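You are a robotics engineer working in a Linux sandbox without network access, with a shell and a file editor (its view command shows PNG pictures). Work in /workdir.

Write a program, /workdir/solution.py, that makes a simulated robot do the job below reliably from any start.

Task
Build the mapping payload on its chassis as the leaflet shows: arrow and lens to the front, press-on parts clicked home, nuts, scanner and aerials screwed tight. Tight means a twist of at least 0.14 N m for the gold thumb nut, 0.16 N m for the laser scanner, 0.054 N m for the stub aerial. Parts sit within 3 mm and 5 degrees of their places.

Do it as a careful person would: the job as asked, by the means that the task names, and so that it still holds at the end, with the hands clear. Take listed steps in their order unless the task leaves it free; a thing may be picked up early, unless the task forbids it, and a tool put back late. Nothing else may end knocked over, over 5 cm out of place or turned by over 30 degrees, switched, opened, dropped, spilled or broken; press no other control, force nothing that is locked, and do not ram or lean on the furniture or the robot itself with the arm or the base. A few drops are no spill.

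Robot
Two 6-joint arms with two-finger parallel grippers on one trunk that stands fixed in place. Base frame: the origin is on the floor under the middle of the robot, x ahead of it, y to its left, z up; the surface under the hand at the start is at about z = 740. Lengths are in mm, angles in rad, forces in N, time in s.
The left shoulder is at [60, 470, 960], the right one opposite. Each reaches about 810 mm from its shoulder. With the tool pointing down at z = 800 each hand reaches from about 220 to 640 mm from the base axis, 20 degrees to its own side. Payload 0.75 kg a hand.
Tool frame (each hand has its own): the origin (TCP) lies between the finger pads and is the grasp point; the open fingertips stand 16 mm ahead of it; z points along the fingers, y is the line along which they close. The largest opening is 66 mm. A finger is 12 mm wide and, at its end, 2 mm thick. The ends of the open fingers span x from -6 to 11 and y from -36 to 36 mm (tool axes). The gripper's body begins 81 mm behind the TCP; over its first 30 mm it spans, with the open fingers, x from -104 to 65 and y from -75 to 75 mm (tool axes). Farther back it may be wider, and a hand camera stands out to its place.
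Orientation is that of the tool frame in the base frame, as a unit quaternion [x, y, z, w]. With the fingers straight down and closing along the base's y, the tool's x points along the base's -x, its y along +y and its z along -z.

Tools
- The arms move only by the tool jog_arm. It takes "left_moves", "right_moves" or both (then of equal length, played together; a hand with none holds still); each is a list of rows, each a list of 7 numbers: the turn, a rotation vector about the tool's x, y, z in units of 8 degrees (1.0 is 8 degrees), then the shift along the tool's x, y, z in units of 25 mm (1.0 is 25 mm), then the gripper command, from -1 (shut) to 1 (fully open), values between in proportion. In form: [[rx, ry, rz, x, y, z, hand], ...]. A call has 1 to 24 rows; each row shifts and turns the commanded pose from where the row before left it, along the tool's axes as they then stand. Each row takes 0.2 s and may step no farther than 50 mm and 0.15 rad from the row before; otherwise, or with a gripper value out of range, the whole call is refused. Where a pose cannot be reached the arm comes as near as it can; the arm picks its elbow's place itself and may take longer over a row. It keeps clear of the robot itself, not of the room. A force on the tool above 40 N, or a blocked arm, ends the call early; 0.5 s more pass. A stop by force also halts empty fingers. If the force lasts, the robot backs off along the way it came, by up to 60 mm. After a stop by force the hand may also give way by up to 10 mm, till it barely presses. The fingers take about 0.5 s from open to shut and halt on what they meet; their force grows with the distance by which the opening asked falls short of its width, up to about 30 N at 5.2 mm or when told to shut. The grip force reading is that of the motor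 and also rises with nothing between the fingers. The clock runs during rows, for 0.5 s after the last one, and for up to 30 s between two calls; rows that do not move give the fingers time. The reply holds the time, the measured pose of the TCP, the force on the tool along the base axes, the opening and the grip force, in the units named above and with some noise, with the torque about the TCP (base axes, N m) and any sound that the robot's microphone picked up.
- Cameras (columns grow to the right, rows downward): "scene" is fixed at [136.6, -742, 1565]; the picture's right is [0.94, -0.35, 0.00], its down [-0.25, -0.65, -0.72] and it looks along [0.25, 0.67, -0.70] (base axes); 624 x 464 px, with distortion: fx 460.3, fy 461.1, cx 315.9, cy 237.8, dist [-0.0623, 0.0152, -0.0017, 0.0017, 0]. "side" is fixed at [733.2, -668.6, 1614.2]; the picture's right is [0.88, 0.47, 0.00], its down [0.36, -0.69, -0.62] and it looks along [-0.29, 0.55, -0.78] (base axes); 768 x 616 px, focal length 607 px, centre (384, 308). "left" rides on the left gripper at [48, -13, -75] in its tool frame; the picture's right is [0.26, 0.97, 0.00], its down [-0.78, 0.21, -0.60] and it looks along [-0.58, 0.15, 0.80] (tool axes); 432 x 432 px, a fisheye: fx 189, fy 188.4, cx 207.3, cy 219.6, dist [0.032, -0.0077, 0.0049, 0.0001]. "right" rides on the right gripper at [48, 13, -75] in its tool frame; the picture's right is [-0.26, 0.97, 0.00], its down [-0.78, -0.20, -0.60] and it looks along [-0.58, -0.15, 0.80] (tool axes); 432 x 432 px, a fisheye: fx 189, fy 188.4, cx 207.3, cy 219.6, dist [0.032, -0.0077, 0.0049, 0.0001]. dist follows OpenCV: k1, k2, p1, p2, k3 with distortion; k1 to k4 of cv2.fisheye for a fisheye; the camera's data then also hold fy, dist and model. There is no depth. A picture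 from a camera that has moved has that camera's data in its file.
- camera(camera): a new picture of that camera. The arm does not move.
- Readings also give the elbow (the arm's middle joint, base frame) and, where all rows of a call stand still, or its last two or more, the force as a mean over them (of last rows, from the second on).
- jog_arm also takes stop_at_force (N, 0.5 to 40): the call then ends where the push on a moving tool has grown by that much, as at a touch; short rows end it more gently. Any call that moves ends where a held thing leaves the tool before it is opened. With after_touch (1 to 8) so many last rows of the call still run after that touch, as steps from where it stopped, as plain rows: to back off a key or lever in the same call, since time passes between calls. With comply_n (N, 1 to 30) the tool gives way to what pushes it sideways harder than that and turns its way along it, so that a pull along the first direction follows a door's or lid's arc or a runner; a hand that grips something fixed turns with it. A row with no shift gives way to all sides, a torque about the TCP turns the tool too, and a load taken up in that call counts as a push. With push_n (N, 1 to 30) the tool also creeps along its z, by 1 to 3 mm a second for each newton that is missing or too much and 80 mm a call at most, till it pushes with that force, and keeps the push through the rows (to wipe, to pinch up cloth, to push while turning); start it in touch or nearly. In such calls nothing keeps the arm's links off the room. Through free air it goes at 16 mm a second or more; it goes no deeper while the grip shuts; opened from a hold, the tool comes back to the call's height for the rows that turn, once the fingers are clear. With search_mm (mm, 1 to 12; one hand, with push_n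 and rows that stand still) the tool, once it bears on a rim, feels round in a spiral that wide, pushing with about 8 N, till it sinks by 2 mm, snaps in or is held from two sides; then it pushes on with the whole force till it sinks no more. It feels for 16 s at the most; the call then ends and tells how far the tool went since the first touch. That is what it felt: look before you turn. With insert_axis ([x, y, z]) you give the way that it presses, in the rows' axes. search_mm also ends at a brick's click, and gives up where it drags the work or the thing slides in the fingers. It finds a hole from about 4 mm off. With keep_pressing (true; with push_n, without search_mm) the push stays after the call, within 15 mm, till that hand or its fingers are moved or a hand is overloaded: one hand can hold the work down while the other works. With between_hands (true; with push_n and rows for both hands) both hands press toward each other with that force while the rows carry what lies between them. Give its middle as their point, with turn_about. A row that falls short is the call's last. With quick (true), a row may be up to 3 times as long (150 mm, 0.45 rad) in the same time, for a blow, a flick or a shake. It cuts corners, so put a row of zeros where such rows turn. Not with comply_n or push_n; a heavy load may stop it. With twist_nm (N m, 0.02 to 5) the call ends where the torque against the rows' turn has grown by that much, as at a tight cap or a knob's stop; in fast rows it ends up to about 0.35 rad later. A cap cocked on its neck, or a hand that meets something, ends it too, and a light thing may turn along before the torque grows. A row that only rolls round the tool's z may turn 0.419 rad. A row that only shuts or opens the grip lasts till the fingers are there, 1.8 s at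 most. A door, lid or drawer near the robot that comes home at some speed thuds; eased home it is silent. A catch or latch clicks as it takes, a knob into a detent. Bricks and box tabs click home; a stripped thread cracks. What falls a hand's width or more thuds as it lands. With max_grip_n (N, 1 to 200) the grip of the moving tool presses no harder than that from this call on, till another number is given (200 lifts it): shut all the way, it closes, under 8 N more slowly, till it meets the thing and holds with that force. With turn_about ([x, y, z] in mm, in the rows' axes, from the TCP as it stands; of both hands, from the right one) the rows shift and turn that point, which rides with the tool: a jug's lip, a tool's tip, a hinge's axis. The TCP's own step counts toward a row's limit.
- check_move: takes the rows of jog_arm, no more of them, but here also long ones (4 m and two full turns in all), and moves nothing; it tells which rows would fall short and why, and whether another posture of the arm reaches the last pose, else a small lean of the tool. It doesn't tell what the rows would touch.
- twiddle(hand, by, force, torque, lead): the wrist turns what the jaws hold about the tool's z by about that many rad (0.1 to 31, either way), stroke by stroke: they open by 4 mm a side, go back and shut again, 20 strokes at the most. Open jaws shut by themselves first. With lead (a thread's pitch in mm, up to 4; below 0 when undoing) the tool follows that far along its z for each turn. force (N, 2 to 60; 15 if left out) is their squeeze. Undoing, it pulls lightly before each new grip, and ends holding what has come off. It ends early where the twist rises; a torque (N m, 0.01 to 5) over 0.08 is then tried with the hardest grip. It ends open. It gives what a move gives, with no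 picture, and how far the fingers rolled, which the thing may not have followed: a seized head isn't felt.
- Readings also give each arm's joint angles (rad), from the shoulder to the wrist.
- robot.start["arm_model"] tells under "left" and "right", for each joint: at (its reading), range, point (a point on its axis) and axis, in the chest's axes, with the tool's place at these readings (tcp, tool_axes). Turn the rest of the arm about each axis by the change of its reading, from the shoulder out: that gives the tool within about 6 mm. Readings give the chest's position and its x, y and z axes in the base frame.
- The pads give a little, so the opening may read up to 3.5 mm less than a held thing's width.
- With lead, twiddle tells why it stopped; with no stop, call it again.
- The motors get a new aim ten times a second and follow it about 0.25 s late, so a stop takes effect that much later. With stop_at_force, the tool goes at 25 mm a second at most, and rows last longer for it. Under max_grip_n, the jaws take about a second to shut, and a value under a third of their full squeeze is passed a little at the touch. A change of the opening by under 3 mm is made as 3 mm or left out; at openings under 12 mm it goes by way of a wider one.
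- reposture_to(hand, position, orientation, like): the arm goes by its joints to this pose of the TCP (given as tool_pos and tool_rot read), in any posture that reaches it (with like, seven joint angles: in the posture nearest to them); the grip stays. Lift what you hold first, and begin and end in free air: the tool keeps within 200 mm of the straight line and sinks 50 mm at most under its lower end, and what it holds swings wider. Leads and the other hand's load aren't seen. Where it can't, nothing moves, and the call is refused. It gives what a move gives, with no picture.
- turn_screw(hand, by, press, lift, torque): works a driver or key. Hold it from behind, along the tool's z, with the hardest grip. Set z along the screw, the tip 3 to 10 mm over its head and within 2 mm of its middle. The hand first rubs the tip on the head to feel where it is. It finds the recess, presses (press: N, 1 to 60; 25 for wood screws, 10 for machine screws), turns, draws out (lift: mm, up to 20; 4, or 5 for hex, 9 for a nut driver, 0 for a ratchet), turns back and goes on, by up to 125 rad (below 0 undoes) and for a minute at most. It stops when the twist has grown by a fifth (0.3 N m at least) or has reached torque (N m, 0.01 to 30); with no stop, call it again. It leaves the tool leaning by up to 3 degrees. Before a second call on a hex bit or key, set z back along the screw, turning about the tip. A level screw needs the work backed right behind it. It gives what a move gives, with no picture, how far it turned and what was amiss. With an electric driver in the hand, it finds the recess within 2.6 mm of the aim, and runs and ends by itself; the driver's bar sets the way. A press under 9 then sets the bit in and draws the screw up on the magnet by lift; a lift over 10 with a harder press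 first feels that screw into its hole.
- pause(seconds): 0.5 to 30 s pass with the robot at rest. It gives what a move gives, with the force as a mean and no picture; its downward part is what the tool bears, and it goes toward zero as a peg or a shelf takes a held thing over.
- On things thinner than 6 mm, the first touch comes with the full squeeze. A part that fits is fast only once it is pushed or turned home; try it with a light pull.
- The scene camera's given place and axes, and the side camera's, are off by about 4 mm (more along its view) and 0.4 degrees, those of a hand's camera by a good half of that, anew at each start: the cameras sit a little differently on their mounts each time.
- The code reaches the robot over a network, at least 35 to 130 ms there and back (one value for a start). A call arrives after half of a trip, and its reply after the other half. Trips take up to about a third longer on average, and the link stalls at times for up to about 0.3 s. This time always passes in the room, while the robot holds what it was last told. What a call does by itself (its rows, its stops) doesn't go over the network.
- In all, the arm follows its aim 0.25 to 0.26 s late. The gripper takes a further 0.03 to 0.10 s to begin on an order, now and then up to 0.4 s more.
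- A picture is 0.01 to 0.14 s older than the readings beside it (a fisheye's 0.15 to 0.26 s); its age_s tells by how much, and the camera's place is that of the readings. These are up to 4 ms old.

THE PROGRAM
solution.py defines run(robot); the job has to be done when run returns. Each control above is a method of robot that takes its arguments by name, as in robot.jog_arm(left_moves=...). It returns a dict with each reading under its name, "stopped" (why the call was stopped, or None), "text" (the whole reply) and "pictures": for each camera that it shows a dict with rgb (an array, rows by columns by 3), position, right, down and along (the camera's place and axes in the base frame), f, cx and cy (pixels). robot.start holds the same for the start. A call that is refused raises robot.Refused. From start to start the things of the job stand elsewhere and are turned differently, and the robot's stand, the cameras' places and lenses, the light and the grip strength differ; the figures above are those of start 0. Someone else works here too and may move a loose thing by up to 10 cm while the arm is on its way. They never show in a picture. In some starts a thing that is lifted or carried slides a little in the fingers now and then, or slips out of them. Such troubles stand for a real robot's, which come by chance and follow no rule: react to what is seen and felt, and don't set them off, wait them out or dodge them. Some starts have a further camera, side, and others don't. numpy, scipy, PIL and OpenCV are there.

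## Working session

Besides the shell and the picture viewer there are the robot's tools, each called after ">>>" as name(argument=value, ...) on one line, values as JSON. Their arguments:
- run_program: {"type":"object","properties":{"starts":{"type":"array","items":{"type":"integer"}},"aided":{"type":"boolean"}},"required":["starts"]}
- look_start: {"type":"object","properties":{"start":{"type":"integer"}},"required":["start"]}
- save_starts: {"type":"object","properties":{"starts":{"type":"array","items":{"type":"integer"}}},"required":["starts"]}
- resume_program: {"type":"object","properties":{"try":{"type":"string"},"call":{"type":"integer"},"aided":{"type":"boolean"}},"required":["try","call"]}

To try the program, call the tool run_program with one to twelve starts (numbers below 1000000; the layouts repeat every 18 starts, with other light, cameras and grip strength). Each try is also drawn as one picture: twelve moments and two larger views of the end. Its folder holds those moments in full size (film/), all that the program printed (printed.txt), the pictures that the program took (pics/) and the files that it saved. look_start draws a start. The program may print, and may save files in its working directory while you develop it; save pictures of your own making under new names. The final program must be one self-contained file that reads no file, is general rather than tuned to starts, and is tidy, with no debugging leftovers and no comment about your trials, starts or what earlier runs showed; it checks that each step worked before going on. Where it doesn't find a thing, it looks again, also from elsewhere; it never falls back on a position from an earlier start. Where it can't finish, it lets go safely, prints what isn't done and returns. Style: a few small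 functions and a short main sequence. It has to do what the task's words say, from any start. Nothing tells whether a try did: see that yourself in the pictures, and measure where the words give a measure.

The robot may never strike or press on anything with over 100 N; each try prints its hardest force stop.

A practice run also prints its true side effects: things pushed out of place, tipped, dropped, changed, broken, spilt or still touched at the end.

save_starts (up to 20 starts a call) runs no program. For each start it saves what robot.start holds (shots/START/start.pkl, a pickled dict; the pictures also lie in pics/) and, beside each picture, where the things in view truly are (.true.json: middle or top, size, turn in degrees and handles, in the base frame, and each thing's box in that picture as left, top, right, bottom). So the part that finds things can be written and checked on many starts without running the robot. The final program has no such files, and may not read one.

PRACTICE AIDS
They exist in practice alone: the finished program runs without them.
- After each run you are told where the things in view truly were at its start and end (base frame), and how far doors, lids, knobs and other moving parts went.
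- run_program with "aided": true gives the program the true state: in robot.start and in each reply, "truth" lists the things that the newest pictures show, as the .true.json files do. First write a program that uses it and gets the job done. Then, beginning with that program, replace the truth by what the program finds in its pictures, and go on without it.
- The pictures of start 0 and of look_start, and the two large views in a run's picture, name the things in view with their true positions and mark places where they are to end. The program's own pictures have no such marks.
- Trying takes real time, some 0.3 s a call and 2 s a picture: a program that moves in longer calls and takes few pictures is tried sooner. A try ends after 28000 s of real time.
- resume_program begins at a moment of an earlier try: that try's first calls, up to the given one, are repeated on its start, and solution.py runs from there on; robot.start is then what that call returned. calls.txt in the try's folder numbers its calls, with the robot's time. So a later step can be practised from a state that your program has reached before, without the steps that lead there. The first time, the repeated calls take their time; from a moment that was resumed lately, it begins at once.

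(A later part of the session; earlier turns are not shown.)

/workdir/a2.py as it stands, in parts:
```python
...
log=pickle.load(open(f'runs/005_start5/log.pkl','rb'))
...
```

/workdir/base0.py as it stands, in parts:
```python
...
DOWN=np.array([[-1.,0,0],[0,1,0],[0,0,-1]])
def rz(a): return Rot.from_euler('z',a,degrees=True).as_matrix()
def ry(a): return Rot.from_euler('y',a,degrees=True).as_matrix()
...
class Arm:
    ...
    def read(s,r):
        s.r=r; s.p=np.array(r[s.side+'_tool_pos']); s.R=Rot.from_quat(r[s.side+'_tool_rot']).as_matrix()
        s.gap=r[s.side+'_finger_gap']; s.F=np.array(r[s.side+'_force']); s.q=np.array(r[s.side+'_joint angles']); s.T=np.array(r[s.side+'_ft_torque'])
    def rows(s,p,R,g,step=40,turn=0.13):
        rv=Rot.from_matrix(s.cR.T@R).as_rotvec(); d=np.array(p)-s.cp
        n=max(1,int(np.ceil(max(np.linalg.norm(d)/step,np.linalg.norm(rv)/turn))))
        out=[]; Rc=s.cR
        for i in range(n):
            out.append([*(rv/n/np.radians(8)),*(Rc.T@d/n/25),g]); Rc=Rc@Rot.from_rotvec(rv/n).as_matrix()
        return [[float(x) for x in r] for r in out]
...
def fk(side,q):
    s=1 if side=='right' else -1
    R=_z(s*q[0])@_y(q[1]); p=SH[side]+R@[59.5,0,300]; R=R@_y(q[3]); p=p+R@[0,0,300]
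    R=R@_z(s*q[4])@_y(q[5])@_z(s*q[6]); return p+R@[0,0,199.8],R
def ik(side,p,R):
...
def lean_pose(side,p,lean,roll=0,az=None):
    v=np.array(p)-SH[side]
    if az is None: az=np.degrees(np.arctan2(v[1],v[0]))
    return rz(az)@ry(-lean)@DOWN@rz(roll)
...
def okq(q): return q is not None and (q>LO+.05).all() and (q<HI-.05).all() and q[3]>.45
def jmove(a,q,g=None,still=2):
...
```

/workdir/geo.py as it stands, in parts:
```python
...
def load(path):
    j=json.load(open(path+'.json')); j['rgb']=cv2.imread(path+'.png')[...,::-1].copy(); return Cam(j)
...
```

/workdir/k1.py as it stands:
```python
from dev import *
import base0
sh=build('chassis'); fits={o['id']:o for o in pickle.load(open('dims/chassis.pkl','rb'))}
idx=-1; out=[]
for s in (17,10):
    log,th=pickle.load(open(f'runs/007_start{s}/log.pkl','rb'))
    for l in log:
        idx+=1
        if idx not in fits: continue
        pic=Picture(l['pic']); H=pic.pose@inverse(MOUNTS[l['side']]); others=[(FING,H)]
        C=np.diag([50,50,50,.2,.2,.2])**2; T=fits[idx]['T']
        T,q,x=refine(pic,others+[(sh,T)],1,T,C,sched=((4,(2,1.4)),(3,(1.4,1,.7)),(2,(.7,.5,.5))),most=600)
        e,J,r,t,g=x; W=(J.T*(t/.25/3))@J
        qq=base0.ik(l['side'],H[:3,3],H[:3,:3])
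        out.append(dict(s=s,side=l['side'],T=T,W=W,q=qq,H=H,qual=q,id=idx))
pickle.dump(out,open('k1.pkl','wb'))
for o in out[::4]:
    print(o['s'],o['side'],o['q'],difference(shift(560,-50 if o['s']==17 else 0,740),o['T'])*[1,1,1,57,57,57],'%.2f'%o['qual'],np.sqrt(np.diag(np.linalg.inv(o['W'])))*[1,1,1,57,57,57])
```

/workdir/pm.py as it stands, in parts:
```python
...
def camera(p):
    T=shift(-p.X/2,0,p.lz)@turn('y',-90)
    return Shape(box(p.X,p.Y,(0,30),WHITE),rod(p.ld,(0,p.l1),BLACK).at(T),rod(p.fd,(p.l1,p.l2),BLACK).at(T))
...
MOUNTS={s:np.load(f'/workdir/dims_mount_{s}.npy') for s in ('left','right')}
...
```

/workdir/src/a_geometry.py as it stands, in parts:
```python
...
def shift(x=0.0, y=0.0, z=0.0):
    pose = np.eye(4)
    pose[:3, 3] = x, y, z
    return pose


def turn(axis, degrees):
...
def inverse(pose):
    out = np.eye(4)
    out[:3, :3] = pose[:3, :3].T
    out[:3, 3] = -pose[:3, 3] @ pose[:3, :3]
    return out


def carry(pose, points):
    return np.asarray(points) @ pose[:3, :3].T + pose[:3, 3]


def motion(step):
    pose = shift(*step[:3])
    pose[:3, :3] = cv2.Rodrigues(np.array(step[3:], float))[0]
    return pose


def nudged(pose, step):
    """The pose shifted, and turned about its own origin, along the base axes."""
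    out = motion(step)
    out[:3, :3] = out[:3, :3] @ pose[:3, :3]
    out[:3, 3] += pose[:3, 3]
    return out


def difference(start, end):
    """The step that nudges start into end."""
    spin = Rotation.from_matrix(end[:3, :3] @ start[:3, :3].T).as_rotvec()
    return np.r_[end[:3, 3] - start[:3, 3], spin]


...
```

```bash
cd /workdir; sed -i 's/^from dev import \*/from pm import */' k1.py; python3 k1.py
```

```text
17 left [ 0.84  1.05  0.    0.72 -0.01  0.58  0.01] [-2.28 -2.17  3.86  0.59  0.02 -0.04] 0.62 [0.09 0.12 0.14 0.07 0.09 0.05]
17 left [ 0.78  1.08  0.    0.55 -0.01  0.98  0.  ] [-1.08 -0.9   2.11  0.77 -0.2   0.33] 0.58 [0.07 0.08 0.13 0.09 0.12 0.05]
17 left [ 0.57  1.11  0.    0.66  0.87  1.01 -1.35] [-7.02 -4.16  2.22  0.73 -0.01 -0.47] 0.57 [0.06 0.13 0.09 0.07 0.1  0.05]
17 left [ 0.89  0.93  0.    0.91 -0.69  0.97  1.27] [ 1.06  2.22  5.13  0.46 -0.63  0.38] 0.61 [0.12 0.07 0.14 0.07 0.1  0.06]
17 right [ 0.59  0.91  0.    0.76  0.01  1.26 -0.01] [-2.87 -0.89  4.57  1.41  0.79 -2.92] 0.56 [0.07 0.08 0.17 0.11 0.11 0.05]
17 right [ 0.79  0.69  0.    1.37 -0.82  0.81  1.49] [ 0.19 -4.47  3.84  1.61  1.09 -3.32] 0.61 [0.12 0.08 0.15 0.08 0.1  0.07]
17 right [ 0.48  0.81  0.    1.13  0.76  0.89 -1.38] [-4.22 -0.11  5.91  0.64  2.01 -2.73] 0.57 [0.05 0.13 0.1  0.08 0.11 0.06]
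17 right [ 0.7   1.    0.    0.62  0.01  1.14 -0.01] [-7.14 -1.3   2.74  0.77  1.8  -2.73] 0.61 [0.07 0.09 0.14 0.08 0.13 0.05]
17 right [ 0.88  0.88  0.    1.01 -0.7   0.93  1.3 ] [-4.66 -3.83  0.39  1.66  1.31 -3.02] 0.59 [0.1  0.07 0.11 0.06 0.09 0.05]
17 right [ 0.53  0.9   0.    0.97  0.71  0.95 -1.3 ] [-5.89 -0.29  5.57  0.52  1.98 -2.62] 0.60 [0.05 0.13 0.1  0.08 0.11 0.06]
17 right [ 0.74  0.9   0.    0.89  0.01  0.81 -0.01] [-7.63 -1.79  1.62  0.94  1.85 -2.84] 0.58 [0.09 0.11 0.18 0.09 0.12 0.05]
17 right [ 0.91  0.99  0.    0.8  -0.67  1.    1.23] [-5.84 -3.19 -0.72  1.62  1.36 -2.85] 0.57 [0.1  0.07 0.11 0.06 0.09 0.05]
10 left [ 0.79  0.87  0.    1.08  0.02  0.4  -0.01] [-2.66 13.43  0.66 -1.36  2.18  1.35] 0.57 [0.11 0.13 0.17 0.08 0.09 0.05]
10 left [ 0.8   0.87  0.    0.89 -0.02  0.84 -1.34] [-3.14  6.9   3.74 -1.35  2.35  0.41] 0.52 [0.07 0.14 0.19 0.11 0.15 0.06]
10 left [0.71 0.87 0.   0.89 0.04 0.84 1.33] [-10.52   1.33   5.32  -1.9    2.07   0.49] 0.53 [0.07 0.11 0.15 0.11 0.15 0.05]
10 left [ 0.76  0.79  0.    1.23  0.02  0.32 -0.02] [-1.18 13.61  0.93 -1.44  1.91  1.62] 0.56 [0.11 0.14 0.16 0.08 0.1  0.05]
10 left [ 0.77  0.99  0.    0.62 -0.    1.15 -1.35] [-5.04  4.11  3.59 -1.75  2.17 -0.42] 0.52 [0.07 0.13 0.18 0.1  0.16 0.05]
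10 left [0.61 1.   0.   0.59 0.02 1.35 1.35] [-14.46  -3.38  12.17  -2.65   2.29  -0.57] 0.59 [0.08 0.07 0.19 0.12 0.16 0.05]
10 left [ 0.66  0.62  0.    1.57  0.03  0.15 -0.02] [ 2.24 15.38  3.25 -1.28  1.59  2.32] 0.57 [0.09 0.08 0.14 0.08 0.1  0.04]
10 right [ 0.66  0.61  0.    1.58 -0.    0.15  0.01] [-4.61 -2.32 -7.43 -2.96  1.34  0.94] 0.59 [0.09 0.08 0.15 0.06 0.09 0.04]
10 right [0.69 0.97 0.   0.65 0.02 1.15 1.35] [ -3.52 -12.07  -6.59  -3.02   1.13   0.07] 0.55 [0.07 0.12 0.17 0.13 0.14 0.05]
10 right [ 0.81  0.86  0.    0.93 -0.03  0.82 -1.34] [-2.64 -4.41 -2.76 -3.24  0.21  0.08] 0.58 [0.06 0.14 0.19 0.1  0.15 0.06]
10 right [ 0.76  0.79  0.    1.25  0.01  0.31 -0.01] [-1.37 -2.32 -4.28 -3.01  0.83  0.82] 0.62 [0.08 0.11 0.12 0.07 0.09 0.05]
10 right [0.72 0.87 0.   0.9  0.03 0.85 1.34] [ -3.57 -10.28  -7.06  -2.96   1.12   0.45] 0.53 [0.07 0.14 0.21 0.14 0.15 0.05]
10 right [ 0.84  0.99  0.    0.67 -0.03  0.95 -1.35] [-2.09 -4.79 -1.11 -3.33  0.11 -0.13] 0.63 [0.06 0.13 0.23 0.13 0.13 0.06]
10 right [ 1.    1.14  0.    0.6  -0.85  1.01  1.32] [ 7.46 -8.95  7.05 -2.25 -0.97 -1.26] 0.57 [0.1  0.07 0.09 0.06 0.08 0.05]
```

```bash
cd /workdir; cat > k2.py <<'EOF'
from pm import *
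from scipy.optimize import least_squares
out=pickle.load(open('k1.pkl','rb'))
SG={'left':-1,'right':1}
def chain(side,q):
    s=SG[side]; d=np.degrees
    F=[shift(60,-470*s,960)@turn('z',d(q[0]))]
    F.append(F[-1]@turn('y',d(q[1]))); F.append(F[-1]@shift(59.5,0,300)@turn('y',d(q[2]))); F.append(F[-1]@shift(0,0,200)@turn('z',d(q[3])))
    F.append(F[-1]@shift(0,0,100)@turn('y',d(q[4]))); F.append(F[-1]@shift(0,0,70)@turn('z',d(q[5]))); F.append(F[-1]@shift(0,0,129.8)); return F
AX=[2,1,1,2,1,2]
M=[(1,.79,(20,0,206)),(2,.32,(0,0,105)),(3,.41,(0,0,51)),(4,.115,(0,0,47)),(5,.75,(-10,0,45))]
def tau(F):
    t=np.zeros(6)
    for k,m,c in M:
        p=carry(F[k],c)
        for j in range(k+1): t[j]+=F[j][:3,AX[j]]@np.cross(p-F[j][:3,3],[0,0,-9.81*m])/1000
    return t
for o in out:
    q=o['q']; s=SG[o['side']]; o['u']=np.array([s*q[0],q[1],q[3],s*q[4],q[5],s*q[6]]); o['F']=chain(o['side'],o['u']); o['tau']=tau(o['F'])
    assert np.abs(o['F'][-1]-o['H']).max()<.5
def run(use,show=False):
  tot=[]
  for s in (17,10):
    D=[o for o in out if o['s']==s]; T0=shift(560,-50 if s==17 else 0,740)
    # parameters
    names=[('ch',6,[2,2,.7,.002,.002,.002])]
    for side in SG:
        names+=[(side+'off',6,[.03]*6)]
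        if 'mount' in use: names+=[(side+'mount',6,[2.5,2.5,2.5,.004,.004,.004])]
        if 'base' in use: names+=[(side+'base',6,[2,2,2,.01,.01,.01])]
        if 'comp' in use: names+=[(side+'comp',6,[.01,.003,.005,.02,.02,.02])]
        if 'play' in use: names+=[(side+'play',6,[.005]*6)]
        if 'len' in use: names+=[(side+'len',3,[2]*3)]
        if 'gain' in use: names+=[(side+'gain',6,[.01]*6)]
    sl={}; i=0
    for n,k,_ in names: sl[n]=slice(i,i+k); i+=k
    sig=np.concatenate([x[2] for x in names])
    def res(x,rawr=False):
        g=lambda n:x[sl[n]] if n in sl else np.zeros(6); r=[]
        for o in D:
            sd=o['side']; u=o['u']+g(sd+'off')+g(sd+'comp')*o['tau']+g(sd+'play')*np.tanh(o['tau']/.02)+g(sd+'gain')*(o['u']-[0,.8,1,0,.8,0])
            B=shift(60,-470*SG[sd],960); F=chain(sd,u); H=F[-1].copy(); l=g(sd+'len'); H[:3,3]+=l[0]*F[1][:3,2]+l[1]*F[2][:3,2]+l[2]*F[5][:3,2]
            cam=B@motion(g(sd+'base'))@inverse(B)@H@MOUNTS[sd]@motion(g(sd+'mount'))
            pred=o['H']@MOUNTS[sd]@inverse(cam)@nudged(T0,g('ch')); d=difference(pred,o['T'])
            if rawr: r.append(d); continue
            C=np.linalg.inv(o['W'])*2+np.diag([.3,.3,.3,.001,.001,.001])**2; r.append(np.linalg.solve(np.linalg.cholesky(C),d))
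        return np.array(r) if rawr else np.r_[np.ravel(r),x/sig]
    f=least_squares(res,np.zeros(len(sig)),x_scale=sig,loss='soft_l1',max_nfev=8); r=res(f.x,True)*[1,1,1,57,57,57]
    print(use,s,'cost %.0f'%f.cost,'rms',np.sqrt((r**2).mean(0)))
    if show:
        for n in sl: print('   ',n,f.x[sl[n]]*(1000 if n[-3:] in('off','omp','lay','ain') else 1 if n[-3:]=='len' else np.array([1,1,1,1000,1000,1000])))
        tot.append((D,r))
  return tot
if __name__=='__main__':
    run(()); run(('mount',),True); run(('mount','comp'),True); run(('mount','base')); run(('mount','play')); run(('mount','comp','play','base','len','gain'),True)
EOF
time python3 k2.py
```

```text
() 17 cost 419 rms [1.07 1.45 1.08 0.36 0.51 0.19]
() 10 cost 1131 rms [2.4  2.59 1.59 0.41 0.38 0.23]
('mount',) 17 cost 291 rms [0.83 0.68 0.79 0.28 0.5  0.18]
    ch [-1.04 -0.27  0.06 -0.14 -0.29 -0.28]
    leftoff [  8.82   3.75   2.94 -16.15 -17.93  14.29]
    leftmount [ 0.48 -1.56 -2.55  1.1  -0.62 -0.22]
    rightoff [  8.04  11.85 -10.5  -22.21 -10.47 -39.74]
    rightmount [ 0.52  0.1  -0.18 -1.15  2.53  0.93]
('mount',) 10 cost 552 rms [0.86 1.37 0.84 0.44 0.42 0.16]
    ch [ 0.22  2.    0.05 -0.61  0.23 -0.31]
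    leftoff [-23.78  20.72 -22.17  74.88  -9.8  -36.17]
    leftmount [-2.23  0.94  2.65 -1.05  0.04 -0.42]
    rightoff [ -5.13  -4.62  11.88  31.7  -43.33  -5.28]
    rightmount [ 0.38 -1.3  -3.19  0.23  0.68  0.33]
('mount', 'comp') 17 cost 226 rms [0.45 0.51 0.66 0.32 0.49 0.12]
    ch [-1.04 -0.17  0.06 -0.15 -0.28 -0.28]
    leftoff [  7.47   3.54   1.39 -16.47 -16.59  14.15]
    leftmount [ 0.09 -1.55 -2.19  0.83 -0.8  -0.29]
    leftcomp [-0.    0.02  0.2   5.11  5.41  0.05]
    rightoff [  8.29  16.31  -4.96 -22.28 -10.07 -40.78]
    rightmount [ 0.55  0.13 -0.12 -1.21  2.57  0.92]
    rightcomp [-0.   -0.39 -1.75  1.66  3.43  0.27]
('mount', 'comp') 10 cost 455 rms [0.77 0.92 0.69 0.47 0.46 0.14]
    ch [ 0.28  1.73  0.04 -0.56  0.24 -0.3 ]
    leftoff [-23.2   12.29 -17.63  75.42  -5.43 -35.54]
    leftmount [-2.24  0.88  2.15 -0.88 -0.01 -0.44]
    leftcomp [ 0.    1.05 -2.18 -9.07 -1.53 -0.12]
    rightoff [ -5.97  -3.99  10.56  32.35 -43.66  -6.39]
    rightmount [ 0.48 -1.29 -2.97  0.23  0.78  0.36]
    rightcomp [-0.   -0.31  1.27 13.36 -2.33  0.1 ]
('mount', 'base') 17 cost 220 rms [0.42 0.64 0.74 0.25 0.43 0.13]
('mount', 'base') 10 cost 496 rms [0.8  1.23 0.84 0.38 0.41 0.16]
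('mount', 'play') 17 cost 257 rms [0.62 0.5  0.78 0.28 0.5  0.16]
('mount', 'play') 10 cost 489 rms [0.78 1.12 0.75 0.46 0.46 0.16]
('mount', 'comp', 'play', 'base', 'len', 'gain') 17 cost 238 rms [0.49 0.81 0.73 0.3  0.48 0.13]
    ch [-0.55 -0.03  0.03 -0.04 -0.12 -0.2 ]
    leftoff [  6.55   2.53   1.49 -14.18 -13.85  13.06]
    leftmount [ 0.28 -0.83 -1.21  0.47 -0.36 -0.02]
    leftbase [ 0.08  0.25 -0.06 -0.68  1.24  0.73]
    leftcomp [-0.    0.15  0.21  3.27  1.57  0.02]
    leftplay [-0.    0.07  0.04  0.94 -0.38  0.03]
    leftlen [-0.1   0.03 -0.31]
    leftgain [ 0.31 -0.3   1.46 -0.92 -1.55  0.2 ]
    rightoff [  6.79   7.45  -6.2  -21.98  -9.38 -40.49]
    rightmount [ 0.5   0.02  0.02 -0.45  1.6   0.22]
    rightbase [ 0.47 -0.22 -0.17  0.94  1.61  0.75]
    rightcomp [-0.    0.28 -0.92 -0.11 -0.51 -0.01]
    rightplay [-0.    0.21 -0.17 -0.75 -0.26 -0.02]
    rightlen [ 0.05  0.42 -0.  ]
    rightgain [ 0.61 -0.91  1.82 -0.3  -0.59  1.16]
('mount', 'comp', 'play', 'base', 'len', 'gain') 10 cost 468 rms [0.88 0.91 0.76 0.43 0.5  0.15]
    ch [ 0.26  1.42  0.03 -0.49  0.21 -0.28]
    leftoff [-20.47   9.4  -14.55  75.49  -4.67 -36.03]
    leftmount [-2.19  0.78  1.68 -0.7  -0.09 -0.52]
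    leftbase [ 0.2  -0.74 -0.12  3.06 -1.58 -2.27]
    leftcomp [-0.    0.92 -1.75 -5.68 -1.1  -0.1 ]
    leftplay [ 0.    0.26 -0.4  -1.54 -0.13 -0.17]
    leftlen [0.49 0.6  0.56]
    leftgain [ 1.62  0.22 -0.24  1.45  0.05 -0.36]
    rightoff [ -7.57  -2.53   7.84  33.69 -44.05  -7.75]
    rightmount [ 0.4  -1.3  -2.67  0.26  0.75  0.33]
    rightbase [-0.46 -0.69 -0.16  0.8   1.31 -0.84]
    rightcomp [-0.   -0.21  0.94 10.64 -2.89  0.05]
    rightplay [-0.   -0.07  0.22  1.27 -1.22  0.1 ]
    rightlen [-0.6  -0.53 -0.87]
    rightgain [ 1.94  0.42  0.95 -3.59 -1.9   0.4 ]
real	0m34.650s
user	0m34.474s
sys	0m0.068s
```

```bash
cd /workdir; cat a1.py a2.py; python3 - <<'EOF'
import pickle,collections
L=pickle.load(open('/workdir/runs/005_start5/log.pkl','rb'))
print(type(L),len(L)); 
x=L[0] if isinstance(L,list) else L
print({k:(v if k!='r' else list(v.keys())) for k,v in x.items()} if isinstance(x,dict) else x)
print(collections.Counter(l['tag'] if isinstance(l,dict) and 'tag' in l else None for l in L))
EOF
ls runs/005_start5; head -5 runs/005_start5/calls.txt | cut -c1-300
```

```text
from base0 import *
from plot import *
def jac(side,q):
    p,R=fk(side,q); J=np.zeros((6,7))
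    for j in (0,1,3,4,5,6):
        e=np.zeros(7); e[j]=1e-6; p2,R2=fk(side,q+e); J[:3,j]=(p2-p)/1e-3; J[3:,j]=Rot.from_matrix(R2@R.T).as_rotvec()/1e-6
    return J
if __name__=='__main__':
  ims=[];ims2=[]
  D={}
  for s in (5,6,8):
    log=pickle.load(open(f'runs/005_start{s}/log.pkl','rb'))
    for k,side in enumerate(('left','right')):
        qc=np.array([l[0][k] for l in log]); q=np.array([l[3][side+'_joint angles'] for l in log])
        tau=np.array([jac(side,qq).T@np.r_[l[3][side+'_mean force'],l[3][side+'_ft_torque']] for qq,l in zip(q,log)])
        D[s,side]=qc,q,tau
  print(np.diff([l[3]['clock'] for l in log])[:10])
  for j in (0,1,3,4,5,6):
    sl=slice(*{0:(0,26),4:(0,26),1:(25,51),5:(25,51),3:(50,75),6:(50,75)}[j])
    ims.append(panel([((d[0][sl,j]-d[0][0,j])*1e3,(d[1][sl,j]-d[0][sl,j])*1e3) for d in D.values()],title=f'j{j} q-qc vs qc'))
    ims2.append(panel([((d[1][:,j]-d[0][:,j])*1e3,d[2][:,j]) for d in D.values()],title=f'j{j} tau vs q-qc',line=False))
  grid(ims+ims2,3)
from base0 import *
np.set_printoptions(precision=1)
log=pickle.load(open(f'runs/005_start5/log.pkl','rb'))
side='right';k=1
q0=log[0][0][k]; J=[0,1,3,4,5,6]
for i,l in enumerate(log):
    if not (i<22 or 50<=i<62 or i>113): continue
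    r=l[3]; q=np.array(r[side+'_joint angles']); p=np.array(r[side+'_tool_pos']); R=Rot.from_quat(r[side+'_tool_rot']).as_matrix()
    print(i,((l[0][k]-q0)*1e3)[J].round().astype(int),((q-q0)*1e3)[J].round().astype(int),'fk-p',fk(side,q)[0]-p,'p-pc',p-fk(side,l[0][k])[0],r[side+'_mean force'])
<class 'list'> 118
([array([ 7.17011820e-01,  3.76320275e-01,  0.00000000e+00,  1.66520335e+00,
        8.52760770e-17,  6.63736719e-01, -1.39148161e-16]), array([ 7.17011820e-01,  3.76320275e-01,  0.00000000e+00,  1.66520335e+00,
        8.52760770e-17,  6.63736719e-01, -1.39148161e-16])], 1, 2, {'stopped': None, 'clock': 4.9, 'left_tool_pos': [448.7, 130.3, 897.4], 'left_tool_rot': [0.344, 0.915, -0.074, 0.198], 'left_force': [0.0, -1.6, 3.2], 'left_mean force': [0.55, -1.07, 3.09], 'left_ft_torque': [0.13, 0.14, 0.06], 'left_finger_gap': 66.0, 'left_finger_force': 0.1, 'left_joint angles': [0.717, 0.382, 0.0, 1.663, 0.002, 0.672, -0.002], 'left_elbow': [185.8, 360.0, 1216.0], 'right_tool_pos': [446.6, -130.7, 879.8], 'right_tool_rot': [-0.344, 0.918, 0.069, 0.183], 'right_force': [5.4, 5.8, -1.6], 'right_mean force': [6.47, 6.26, -0.96], 'right_ft_torque': [-0.08, 0.21, -0.08], 'right_finger_gap': 66.0, 'right_finger_force': 0.0, 'right_joint angles': [0.721, 0.415, 0.0, 1.663, -0.003, 0.67, 0.005], 'right_elbow': [192.0, -354.0, 1210.0], "left joints allow a turn about the tool's z of": [2.967, -2.967], "right joints allow a turn about the tool's z of": [2.967, -2.967], 'chest position': [-0.0, 0.0, 959.8], 'chest axes': [[1.0, 0.0, 0.0], [0.0, 1.0, 0.0], [0.0, 0.0, 1.0]]})
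Counter({None: 118})
calls.txt
film
film.png
log.pkl
pics
printed.txt
solution.py
1 2.0 s reposture_to
2 3.7 s reposture_to
3 4.9 s jog_arm
4 6.1 s jog_arm
5 7.3 s jog_arm
```

```bash
cd /workdir; python3 a1.py; python3 a2.py
```

```text
[1.1 1.2 1.1 1.3 1.1 1.2 1.1 1.2 1.1 1.1]
0 [0 0 0 0 0 0] [ 4 39 -2 -3  6  5] fk-p [-0.1 -0.1  0.5] p-pc [ -3.4  -0.7 -20.2] [6.47, 6.26, -0.96]
1 [10  0  0 10  0  0] [ 6 39  4 16 -1 -9] fk-p [-0.3  0.1 -0.1] p-pc [ -1.7  -3.6 -21.1] [5.71, 4.65, -2.49]
2 [20  0  0 20  0  0] [23 39  4  7  1 10] fk-p [-0.6 -0.  -0.4] p-pc [ -2.5  -2.9 -20.9] [5.96, 4.97, -1.51]
3 [30  0  0 30  0  0] [28 39  4 21 -1  7] fk-p [ 0.4 -0.4 -0.2] p-pc [ -1.7  -3.8 -21. ] [5.32, 4.67, -1.62]
4 [40  0  0 40  0  0] [39 38  4 31 -1  3] fk-p [0.  0.1 0.3] p-pc [ -1.6  -3.8 -21. ] [6.03, 4.89, -1.68]
5 [50  0  0 50  0  0] [49 38  4 42 -1  0] fk-p [0.1 0.1 0.1] p-pc [ -1.8  -3.8 -20.8] [6.81, 5.77, -1.46]
6 [60  0  0 60  0  0] [61 38  5 49 -1  9] fk-p [-0.1  0.1 -0.3] p-pc [ -2.2  -3.6 -20.8] [5.62, 5.06, -1.34]
7 [50  0  0 50  0  0] [54 38  5 51  1  0] fk-p [ 0.3 -0.5 -0.6] p-pc [ -5.   -1.  -20.5] [2.34, 2.75, -3.07]
8 [40  0  0 40  0  0] [44 36  5 42  1 -2] fk-p [0.2 0.  0.1] p-pc [ -4.9  -1.3 -20.2] [3.09, 3.29, -2.21]
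9 [30  0  0 30  0  0] [33 36  5 33  1 -3] fk-p [ 0.2 -0.   0.1] p-pc [ -4.6  -1.5 -20.2] [2.21, 2.75, -2.45]
10 [20  0  0 20  0  0] [25 36  5 24  1 -2] fk-p [-0.3  0.3 -0.4] p-pc [ -5.   -1.  -19.7] [1.01, 1.04, -3.3]
11 [10  0  0 10  0  0] [11 34  5 17  1 -3] fk-p [-0.1  0.4  0.4] p-pc [ -3.9  -2.1 -19.5] [2.7, 3.06, -1.73]
12 [0 0 0 0 0 0] [ 0 34  5  7  1 -7] fk-p [0.1 0.1 0.3] p-pc [ -3.8  -2.2 -19.4] [3.75, 3.5, -1.62]
13 [-10   0   0 -10   0   0] [-7 34  5 -9  8 -2] fk-p [-0.1 -0.4 -0.3] p-pc [ -5.1  -1.8 -19.3] [-0.96, -0.6, -3.09]
14 [-20   0   0 -20   0   0] [-19  32   5 -12   8  -3] fk-p [ 0.  -0.4  0.4] p-pc [ -5.   -1.9 -19. ] [1.24, 2.03, -2.23]
15 [-30   0   0 -30   0   0] [-26  32   5 -31   1   2] fk-p [-0.4  0.1 -0. ] p-pc [ -3.9  -1.1 -18. ] [3.03, 2.64, -1.13]
16 [-40   0   0 -40   0   0] [-36  32   5 -42   1   2] fk-p [0. 0. 0.] p-pc [ -4.2  -1.1 -18.1] [1.29, 1.26, -2.89]
17 [-50   0   0 -50   0   0] [-45  31   5 -52   3   0] fk-p [-0.5  0.2  0.2] p-pc [ -4.3  -1.  -17.9] [0.44, 0.19, -2.23]
18 [-60   0   0 -60   0   0] [-57  31   5 -61   3  -3] fk-p [-0.1 -0.3 -0.4] p-pc [ -4.1  -1.2 -17.3] [-0.16, 0.13, -2.32]
19 [-50   0   0 -50   0   0] [-54  31   4 -52   3  -3] fk-p [ 0.4 -0.4 -0.1] p-pc [ -2.1  -3.9 -17.2] [1.01, 0.64, -1.97]
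20 [-40   0   0 -40   0   0] [-42  31   4 -49   4   5] fk-p [ 0.2 -0.3 -0.1] p-pc [ -2.   -3.9 -17.3] [0.61, -0.2, -2.56]
21 [-30   0   0 -30   0   0] [-33  31   4 -31   4   2] fk-p [-0.4  0.2 -0.6] p-pc [ -1.7  -4.1 -16.8] [1.61, 0.74, -2.07]
50 [0 0 0 0 0 0] [ 0  6  4  0 -1 -2] fk-p [0.  0.1 0.1] p-pc [-1.1 -1.  -4.3] [-3.17, -2.83, 0.84]
51 [ 0  0 10  0  0 10] [ 0  6 12 -2 -1 10] fk-p [0.1 0.1 0.6] p-pc [-0.6 -0.8 -4.1] [1.63, 1.02, 2.78]
52 [ 0  0 20  0  0 20] [ 0  6 26 -2 -1 23] fk-p [ 0.1 -0.   0.6] p-pc [-1.6 -1.6 -5.4] [1.24, 1.06, 2.04]
53 [ 0  0 30  0  0 30] [ 0  8 37  2 -1 28] fk-p [-0.5 -0.4 -1.1] p-pc [-1.7 -1.1 -5.1] [0.5, 0.45, 1.68]
54 [ 0  0 40  0  0 40] [ 0  8 38 -3 -1 40] fk-p [ 0.4 -0.   0. ] p-pc [ 0.1 -0.1 -3.1] [1.7, 1.08, 1.97]
55 [ 0  0 50  0  0 50] [ 0  8 52  0 -1 45] fk-p [ 0.3 -0.3  0. ] p-pc [-1.1 -0.4 -4.4] [1.23, 1.43, 2.45]
56 [ 0  0 60  0  0 60] [ 0  8 65 -2 -1 58] fk-p [-0.1 -0.4 -0.1] p-pc [-1.4 -1.2 -5.3] [1.93, 1.62, 2.09]
57 [ 0  0 50  0  0 50] [ 0  8 65  2 -1 47] fk-p [-0.1 -0.3 -0.1] p-pc [-4.2 -3.1 -8.6] [-3.86, -3.04, -0.42]
58 [ 0  0 40  0  0 40] [ 0  8 58  2  1 38] fk-p [-0.3 -0.3  0.3] p-pc [ -5.   -4.  -10.2] [-5.28, -4.23, 0.06]
59 [ 0  0 30  0  0 30] [ 0  8 47  2  1 31] fk-p [ 0.  -0.1  0.1] p-pc [-5.  -3.9 -9.8] [-5.01, -3.95, -0.66]
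60 [ 0  0 20  0  0 20] [ 0  8 37  0  1 23] fk-p [ 0.3 -0.2  0.3] p-pc [ -5.1  -4.  -10. ] [-5.08, -4.17, -0.74]
61 [ 0  0 10  0  0 10] [ 0  8 24  0  1 14] fk-p [ 0.2 -0.1  0.5] p-pc [-4.1 -3.3 -9.3] [-5.22, -4.97, -0.57]
114 [-17 -33  51 -10 -14  13] [-12   6  51  -9  -6   9] fk-p [0.1 0.2 0.2] p-pc [ -5.   -0.7 -20.3] [4.53, 4.81, -3.37]
115 [-17 -33  51 -10 -14  13] [-14   4  52  -9  -4   9] fk-p [ 0.4 -0.6  0.3] p-pc [ -5.   -1.  -19.8] [4.31, 4.28, -3.31]
116 [-17 -33  51 -10 -14  13] [-14   3  52  -9  -4   9] fk-p [ 0.2 -0.1  0.2] p-pc [ -4.8  -1.4 -19.2] [3.77, 3.99, -3.12]
117 [-17 -33  51 -10 -14  13] [-14   3  52  -9  -4   9] fk-p [ 0.2  0.1 -0.3] p-pc [ -4.8  -1.6 -18.7] [3.53, 3.5, -2.99]
```

View /workdir/v/m.png

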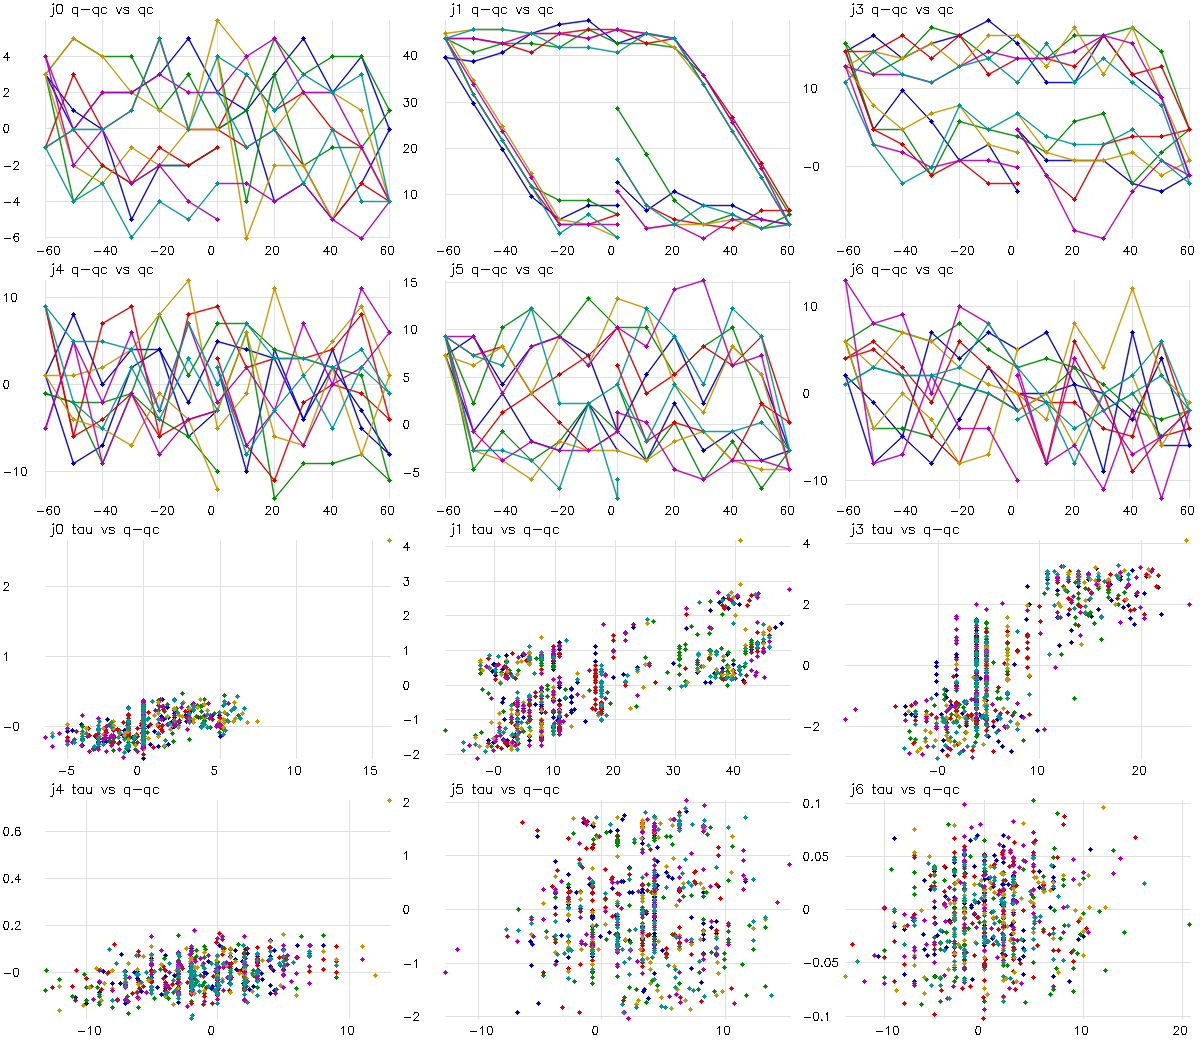

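```bash
cd /workdir; cp base0.py solution.py; cat >> solution.py <<'EOF'
def run(robot):
    A={s:Arm(robot,s) for s in ('left','right')}; log=[]
    def keep(tag,r,**k): log.append(dict(tag=tag,r={k:v for k,v in r.items() if k not in('pictures','truth')},**k))
    for side,sg in (('left',1),('right',-1)):
        p=np.array([250,sg*400,1000.]); jmove(A[side],ik(side,p,lean_pose(side,p,10)))
    a=A['right']; p=np.array([490,-60,900.]); q0=ik('right',p,lean_pose('right',p,25)); jmove(a,q0)
    def path(qs,still=1,**kw):
        rr=[]
        for q in qs:
            p,R=fk(a.side,q); rr+=a.rows(p,R,a.g,1e9,1e9); a.cp,a.cR=p,R
        a.qc=qs[-1].copy(); r=robot.jog_arm(right_moves=rr+[[0,0,0,0,0,0,a.g]]*still,**kw); a.read(r); return r
    for i in range(8): keep('zero',robot.jog_arm(right_moves=[[0,0,0,0,0,0,1]]*2),qc=q0)
    for i in range(12): keep('tiny',robot.jog_arm(right_moves=[[0,0,0,0.001*(-1)**i,0,0,1]]+[[0,0,0,0,0,0,1]]*2),qc=q0)
    for i in range(12): keep('small',robot.jog_arm(right_moves=[[0,0,0,0.02*(-1)**i,0,0,1]]+[[0,0,0,0,0,0,1]]*2),qc=q0)
    d=np.array([.015,-.05,0,-.025,.02,-.025,.02])
    for i in range(12): keep('back',path([q0+d,q0+d,q0+d*.66,q0+d*.33,q0],2),qc=q0)
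    amp=np.array([.008,.035,0,.014,.014,.014,.014])
    for i in range(12): keep('dither',path([q0+amp*(-1)**k*(1-k/12) for k in range(13)],2),qc=q0)
    for i in range(8): keep('dither2',path([q0+amp*(-1)**(k//2)*(1-(k//2)/10) for k in range(21)],2),qc=q0)
    for j in (0,1,3,5):
        e=np.eye(7)[j]; path([q0-e*.05,q0-e*.03,q0],2)
        for i in range(1,13): keep(f'step{j}',path([q0+e*.002*i],2),qc=q0+e*.002*i)
    # gripper photographs
    pics=[]; b=A['left']
    p=np.array([380,0,930.]); R=lean_pose('right',p,0,az=0)
    for roll,g in ((0,1),(60,1),(120,1),(180,1),(-60,1),(-120,1),(0,-1),(90,-1),(45,-.4)):
        q=ik('right',p,R@rz(roll)); 
        if not okq(q): q=ik('right',p,R@rz(roll-np.sign(q[6])*-0)); q[6]=np.clip(q[6],-3,3)
        jmove(a,q,g=g,still=3)
        for tgt,lean,dist in ((p+[0,0,25],55,135),(p+[0,0,70],50,190)):
            Rl=rz(-60)@ry(-lean)@DOWN; c=Rl@np.array([-.5,.13,.85]); pl=tgt-c*dist*1.25-Rl@np.array([48,-13,-75.])-Rl[:,2]*20
            jmove(b,ik('left',pl,Rl),still=2); r=robot.camera(camera='left')
            rr=robot.pause(seconds=.5); pics.append(dict(pic=r['pictures']['left'],r={k:v for k,v in rr.items() if k not in('pictures','truth')}))
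    own=[]
    pl=np.array([300,300,900.]); jmove(b,ik('left',pl,lean_pose('left',pl,10)))
    p=np.array([300,-300,850.]); jmove(a,ik('right',p,lean_pose('right',p,10)))
    for g in (1,.5,0,-.5,-1):
        for x in (a,b):
            jmove(x,x.qc,g=g,still=4); r=robot.camera(camera=x.side); own.append(dict(side=x.side,pic=r['pictures'][x.side],r={k:v for k,v in x.r.items() if k not in('pictures','truth')}))
    pickle.dump((log,pics,own),open('log.pkl','wb'))
EOF
python3 - <<'EOF'
import sys; sys.path.insert(0,'/workdir')
from base0 import *
p=np.array([380,0,930.])
for roll in (0,60,120,180,-60,-120,90): print(ik('right',p,lean_pose('right',p,0,az=0)@rz(roll)))
for tgt,lean,dist in ((p+[0,0,25],55,135),(p+[0,0,70],50,190)):
    Rl=rz(-60)@ry(-lean)@DOWN; c=Rl@np.array([-.5,.13,.85]); pl=tgt-c*dist*1.25-Rl@np.array([48,-13,-75.])-Rl[:,2]*20; print(pl,c,ik('left',pl,Rl))
EOF
```

```text
[0.97 0.88 0.   0.6  0.   1.66 0.97]
[0.97 0.88 0.   0.6  0.   1.66 2.02]
[0.97 0.88 0.   0.6  0.   1.66 3.07]
[ 0.97  0.88  0.    0.6   0.    1.66 -2.17]
[ 0.97  0.88  0.    0.6   0.    1.66 -0.07]
[ 0.97  0.88  0.    0.6   0.    1.66 -1.12]
[0.97 0.88 0.   0.6  0.   1.66 2.54]
[325.61  76.34 975.93] [ 0.6  -0.79 -0.08] [ 0.94  0.01  0.    2.15  1.38  0.09 -1.44]
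[ 285.52  127.89 1040.21] [ 0.6  -0.78 -0.16] [ 0.95 -0.28  0.    2.18  0.2   0.38 -0.24]
```

```bash
cd /workdir; python3 - <<'EOF'
s=open('solution.py').read()
s=s.replace("for tgt,lean,dist in ((p+[0,0,25],55,135),(p+[0,0,70],50,190)):","for tgt,lean,dist in ((p+[0,0,20],45,150),(p+[0,0,90],55,210)):").replace("Rl=rz(-60)@ry(-lean)","Rl=rz(-75)@ry(-lean)")
open('solution.py','w').write(s)
import sys; sys.path.insert(0,'/workdir')
from base0 import *
p=np.array([380,0,930.])
for tgt,lean,dist in ((p+[0,0,20],45,150),(p+[0,0,90],55,210)):
    Rl=rz(-75)@ry(-lean)@DOWN; c=Rl@np.array([-.5,.13,.85]); pl=tgt-c*dist*1.25-Rl@np.array([48,-13,-75.])-Rl[:,2]*20; print(pl,c,ik('left',pl,Rl))
EOF
```

```text
[341.54  99.59 991.45] [ 0.37 -0.89 -0.25] [ 0.76  0.02  0.    1.98  0.76  0.56 -1.08]
[ 311.59  173.68 1048.24] [ 0.38 -0.92 -0.08] [ 0.58 -0.3   0.    2.21  1.02  0.69 -1.37]
```

>>> run_program(starts=[17])

```text
start 17: the program crashed; ended at 69 s after 48 calls; force stops 0; side effects: none; picture: runs/008_start17/film.png
truly, at the start (base frame, mm): sensor deck middle [659.0, 197.0, 783.0], turned 93.0 degrees; red heat sink middle [455.0, 186.0, 749.0], turned 11.0 degrees; orange motion sensor middle [552.0, 118.0, 750.0], turned 12.0 degrees; blue bridge middle [632.0, -198.0, 767.0], turned -175.0 degrees; blue damper middle [550.0, 316.0, 748.0], turned -168.0 degrees; blue damper middle [349.0, 130.0, 748.0], turned -61.0 degrees; blue damper middle [387.0, 256.0, 748.0], turned 95.0 degrees; blue damper middle [424.0, 47.0, 748.0], turned 16.0 degrees; computer board middle [550.0, 189.0, 748.0], turned -61.0 degrees; small fan middle [519.0, 368.0, 746.0], turned 110.0 degrees; white camera middle [432.0, -508.0, 751.0], turned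 -140.0 degrees; gold thumb nut middle [395.0, -285.0, 746.0], turned -109.0 degrees; gold thumb nut middle [503.0, -292.0, 746.0], turned 99.0 degrees; laser scanner middle [413.0, -378.0, 766.0], turned -93.0 degrees; red data drive middle [669.0, -417.0, 746.0], turned -164.0 degrees; stub aerial middle [572.0, -351.0, 787.0], turned -90.0 degrees
truly, at the end (base frame, mm): sensor deck middle [659.0, 197.0, 783.0], turned 93.0 degrees; red heat sink middle [455.0, 186.0, 749.0], turned 11.0 degrees; orange motion sensor middle [552.0, 118.0, 750.0], turned 12.0 degrees; blue bridge middle [632.0, -198.0, 767.0], turned -175.0 degrees; blue damper middle [550.0, 316.0, 748.0], turned -168.0 degrees; blue damper middle [349.0, 130.0, 748.0], turned -61.0 degrees; blue damper middle [387.0, 256.0, 748.0], turned 95.0 degrees; blue damper middle [424.0, 47.0, 748.0], turned 16.0 degrees; computer board middle [550.0, 189.0, 748.0], turned -61.0 degrees; small fan middle [519.0, 368.0, 746.0], turned 110.0 degrees; white camera middle [432.0, -508.0, 751.0], turned -140.0 degrees; gold thumb nut middle [395.0, -285.0, 746.0], turned -109.0 degrees; gold thumb nut middle [503.0, -292.0, 746.0], turned 99.0 degrees; laser scanner middle [413.0, -378.0, 766.0], turned -93.0 degrees; red data drive middle [669.0, -417.0, 746.0], turned -164.0 degrees; stub aerial middle [572.0, -351.0, 787.0], turned -90.0 degrees
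Traceback (most recent call last):
  File "solution.py", line 92, in run
    for i in range(12): keep('dither',path([q0+amp*(-1)**k*(1-k/12) for k in range(13)],2),qc=q0)
                                      ~~~~^^^^^^^^^^^^^^^^^^^^^^^^^^^^^^^^^^^^^^^^^^^^^^^^
  File "solution.py", line 85, in path
    a.qc=qs[-1].copy(); r=robot.jog_arm(right_moves=rr+[[0,0,0,0,0,0,a.g]]*still,**kw); a.read(r); return r
                          ~~~~~~~~~~~~~^^^^^^^^^^^^^^^^^^^^^^^^^^^^^^^^^^^^^^^^^^^^^^^
Refused: row 2 steps farther than a row can; nothing moved
```

```bash
cd /workdir; sed -i 's/amp=np.array(\[.008,.035,0,.014,.014,.014,.014\])/amp=np.array([.008,.032,0,-.014,.012,-.012,.012])/; s/d=np.array(\[.015,-.05,0,-.025,.02,-.025,.02\])/d=np.array([.015,-.045,0,-.02,.02,-.02,.02])/' solution.py; grep -n "amp=" solution.py
```

```text
91:    amp=np.array([.008,.032,0,-.014,.012,-.012,.012])
```

>>> run_program(starts=[17], aided=true)

```text
start 17: the program ran to its end; ended at 326 s after 205 calls; force stops 0; side effects: none; picture: runs/009_start17/film.png
truly, at the start (base frame, mm): sensor deck middle [659.0, 197.0, 783.0], turned 93.0 degrees; red heat sink middle [455.0, 186.0, 749.0], turned 11.0 degrees; orange motion sensor middle [552.0, 118.0, 750.0], turned 12.0 degrees; blue bridge middle [632.0, -198.0, 767.0], turned -175.0 degrees; blue damper middle [550.0, 316.0, 748.0], turned -168.0 degrees; blue damper middle [349.0, 130.0, 748.0], turned -61.0 degrees; blue damper middle [387.0, 256.0, 748.0], turned 95.0 degrees; blue damper middle [424.0, 47.0, 748.0], turned 16.0 degrees; computer board middle [550.0, 189.0, 748.0], turned -61.0 degrees; small fan middle [519.0, 368.0, 746.0], turned 110.0 degrees; white camera middle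 [432.0, -508.0, 751.0], turned -140.0 degrees; gold thumb nut middle [395.0, -285.0, 746.0], turned -109.0 degrees; gold thumb nut middle [503.0, -292.0, 746.0], turned 99.0 degrees; laser scanner middle [413.0, -378.0, 766.0], turned -93.0 degrees; red data drive middle [669.0, -417.0, 746.0], turned -164.0 degrees; stub aerial middle [572.0, -351.0, 787.0], turned -90.0 degrees
truly, at the end (base frame, mm): sensor deck middle [659.0, 197.0, 783.0], turned 93.0 degrees; red heat sink middle [455.0, 186.0, 749.0], turned 11.0 degrees; orange motion sensor middle [552.0, 118.0, 750.0], turned 12.0 degrees; blue bridge middle [632.0, -198.0, 767.0], turned -175.0 degrees; blue damper middle [550.0, 316.0, 748.0], turned -168.0 degrees; blue damper middle [349.0, 130.0, 748.0], turned -61.0 degrees; blue damper middle [387.0, 256.0, 748.0], turned 95.0 degrees; blue damper middle [424.0, 47.0, 748.0], turned 16.0 degrees; computer board middle [550.0, 189.0, 748.0], turned -61.0 degrees; small fan middle [519.0, 368.0, 746.0], turned 110.0 degrees; white camera middle [432.0, -508.0, 751.0], turned -140.0 degrees; gold thumb nut middle [395.0, -285.0, 746.0], turned -109.0 degrees; gold thumb nut middle [503.0, -292.0, 746.0], turned 99.0 degrees; laser scanner middle [413.0, -378.0, 766.0], turned -93.0 degrees; red data drive middle [669.0, -417.0, 746.0], turned -164.0 degrees; stub aerial middle [572.0, -351.0, 787.0], turned -90.0 degrees
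```

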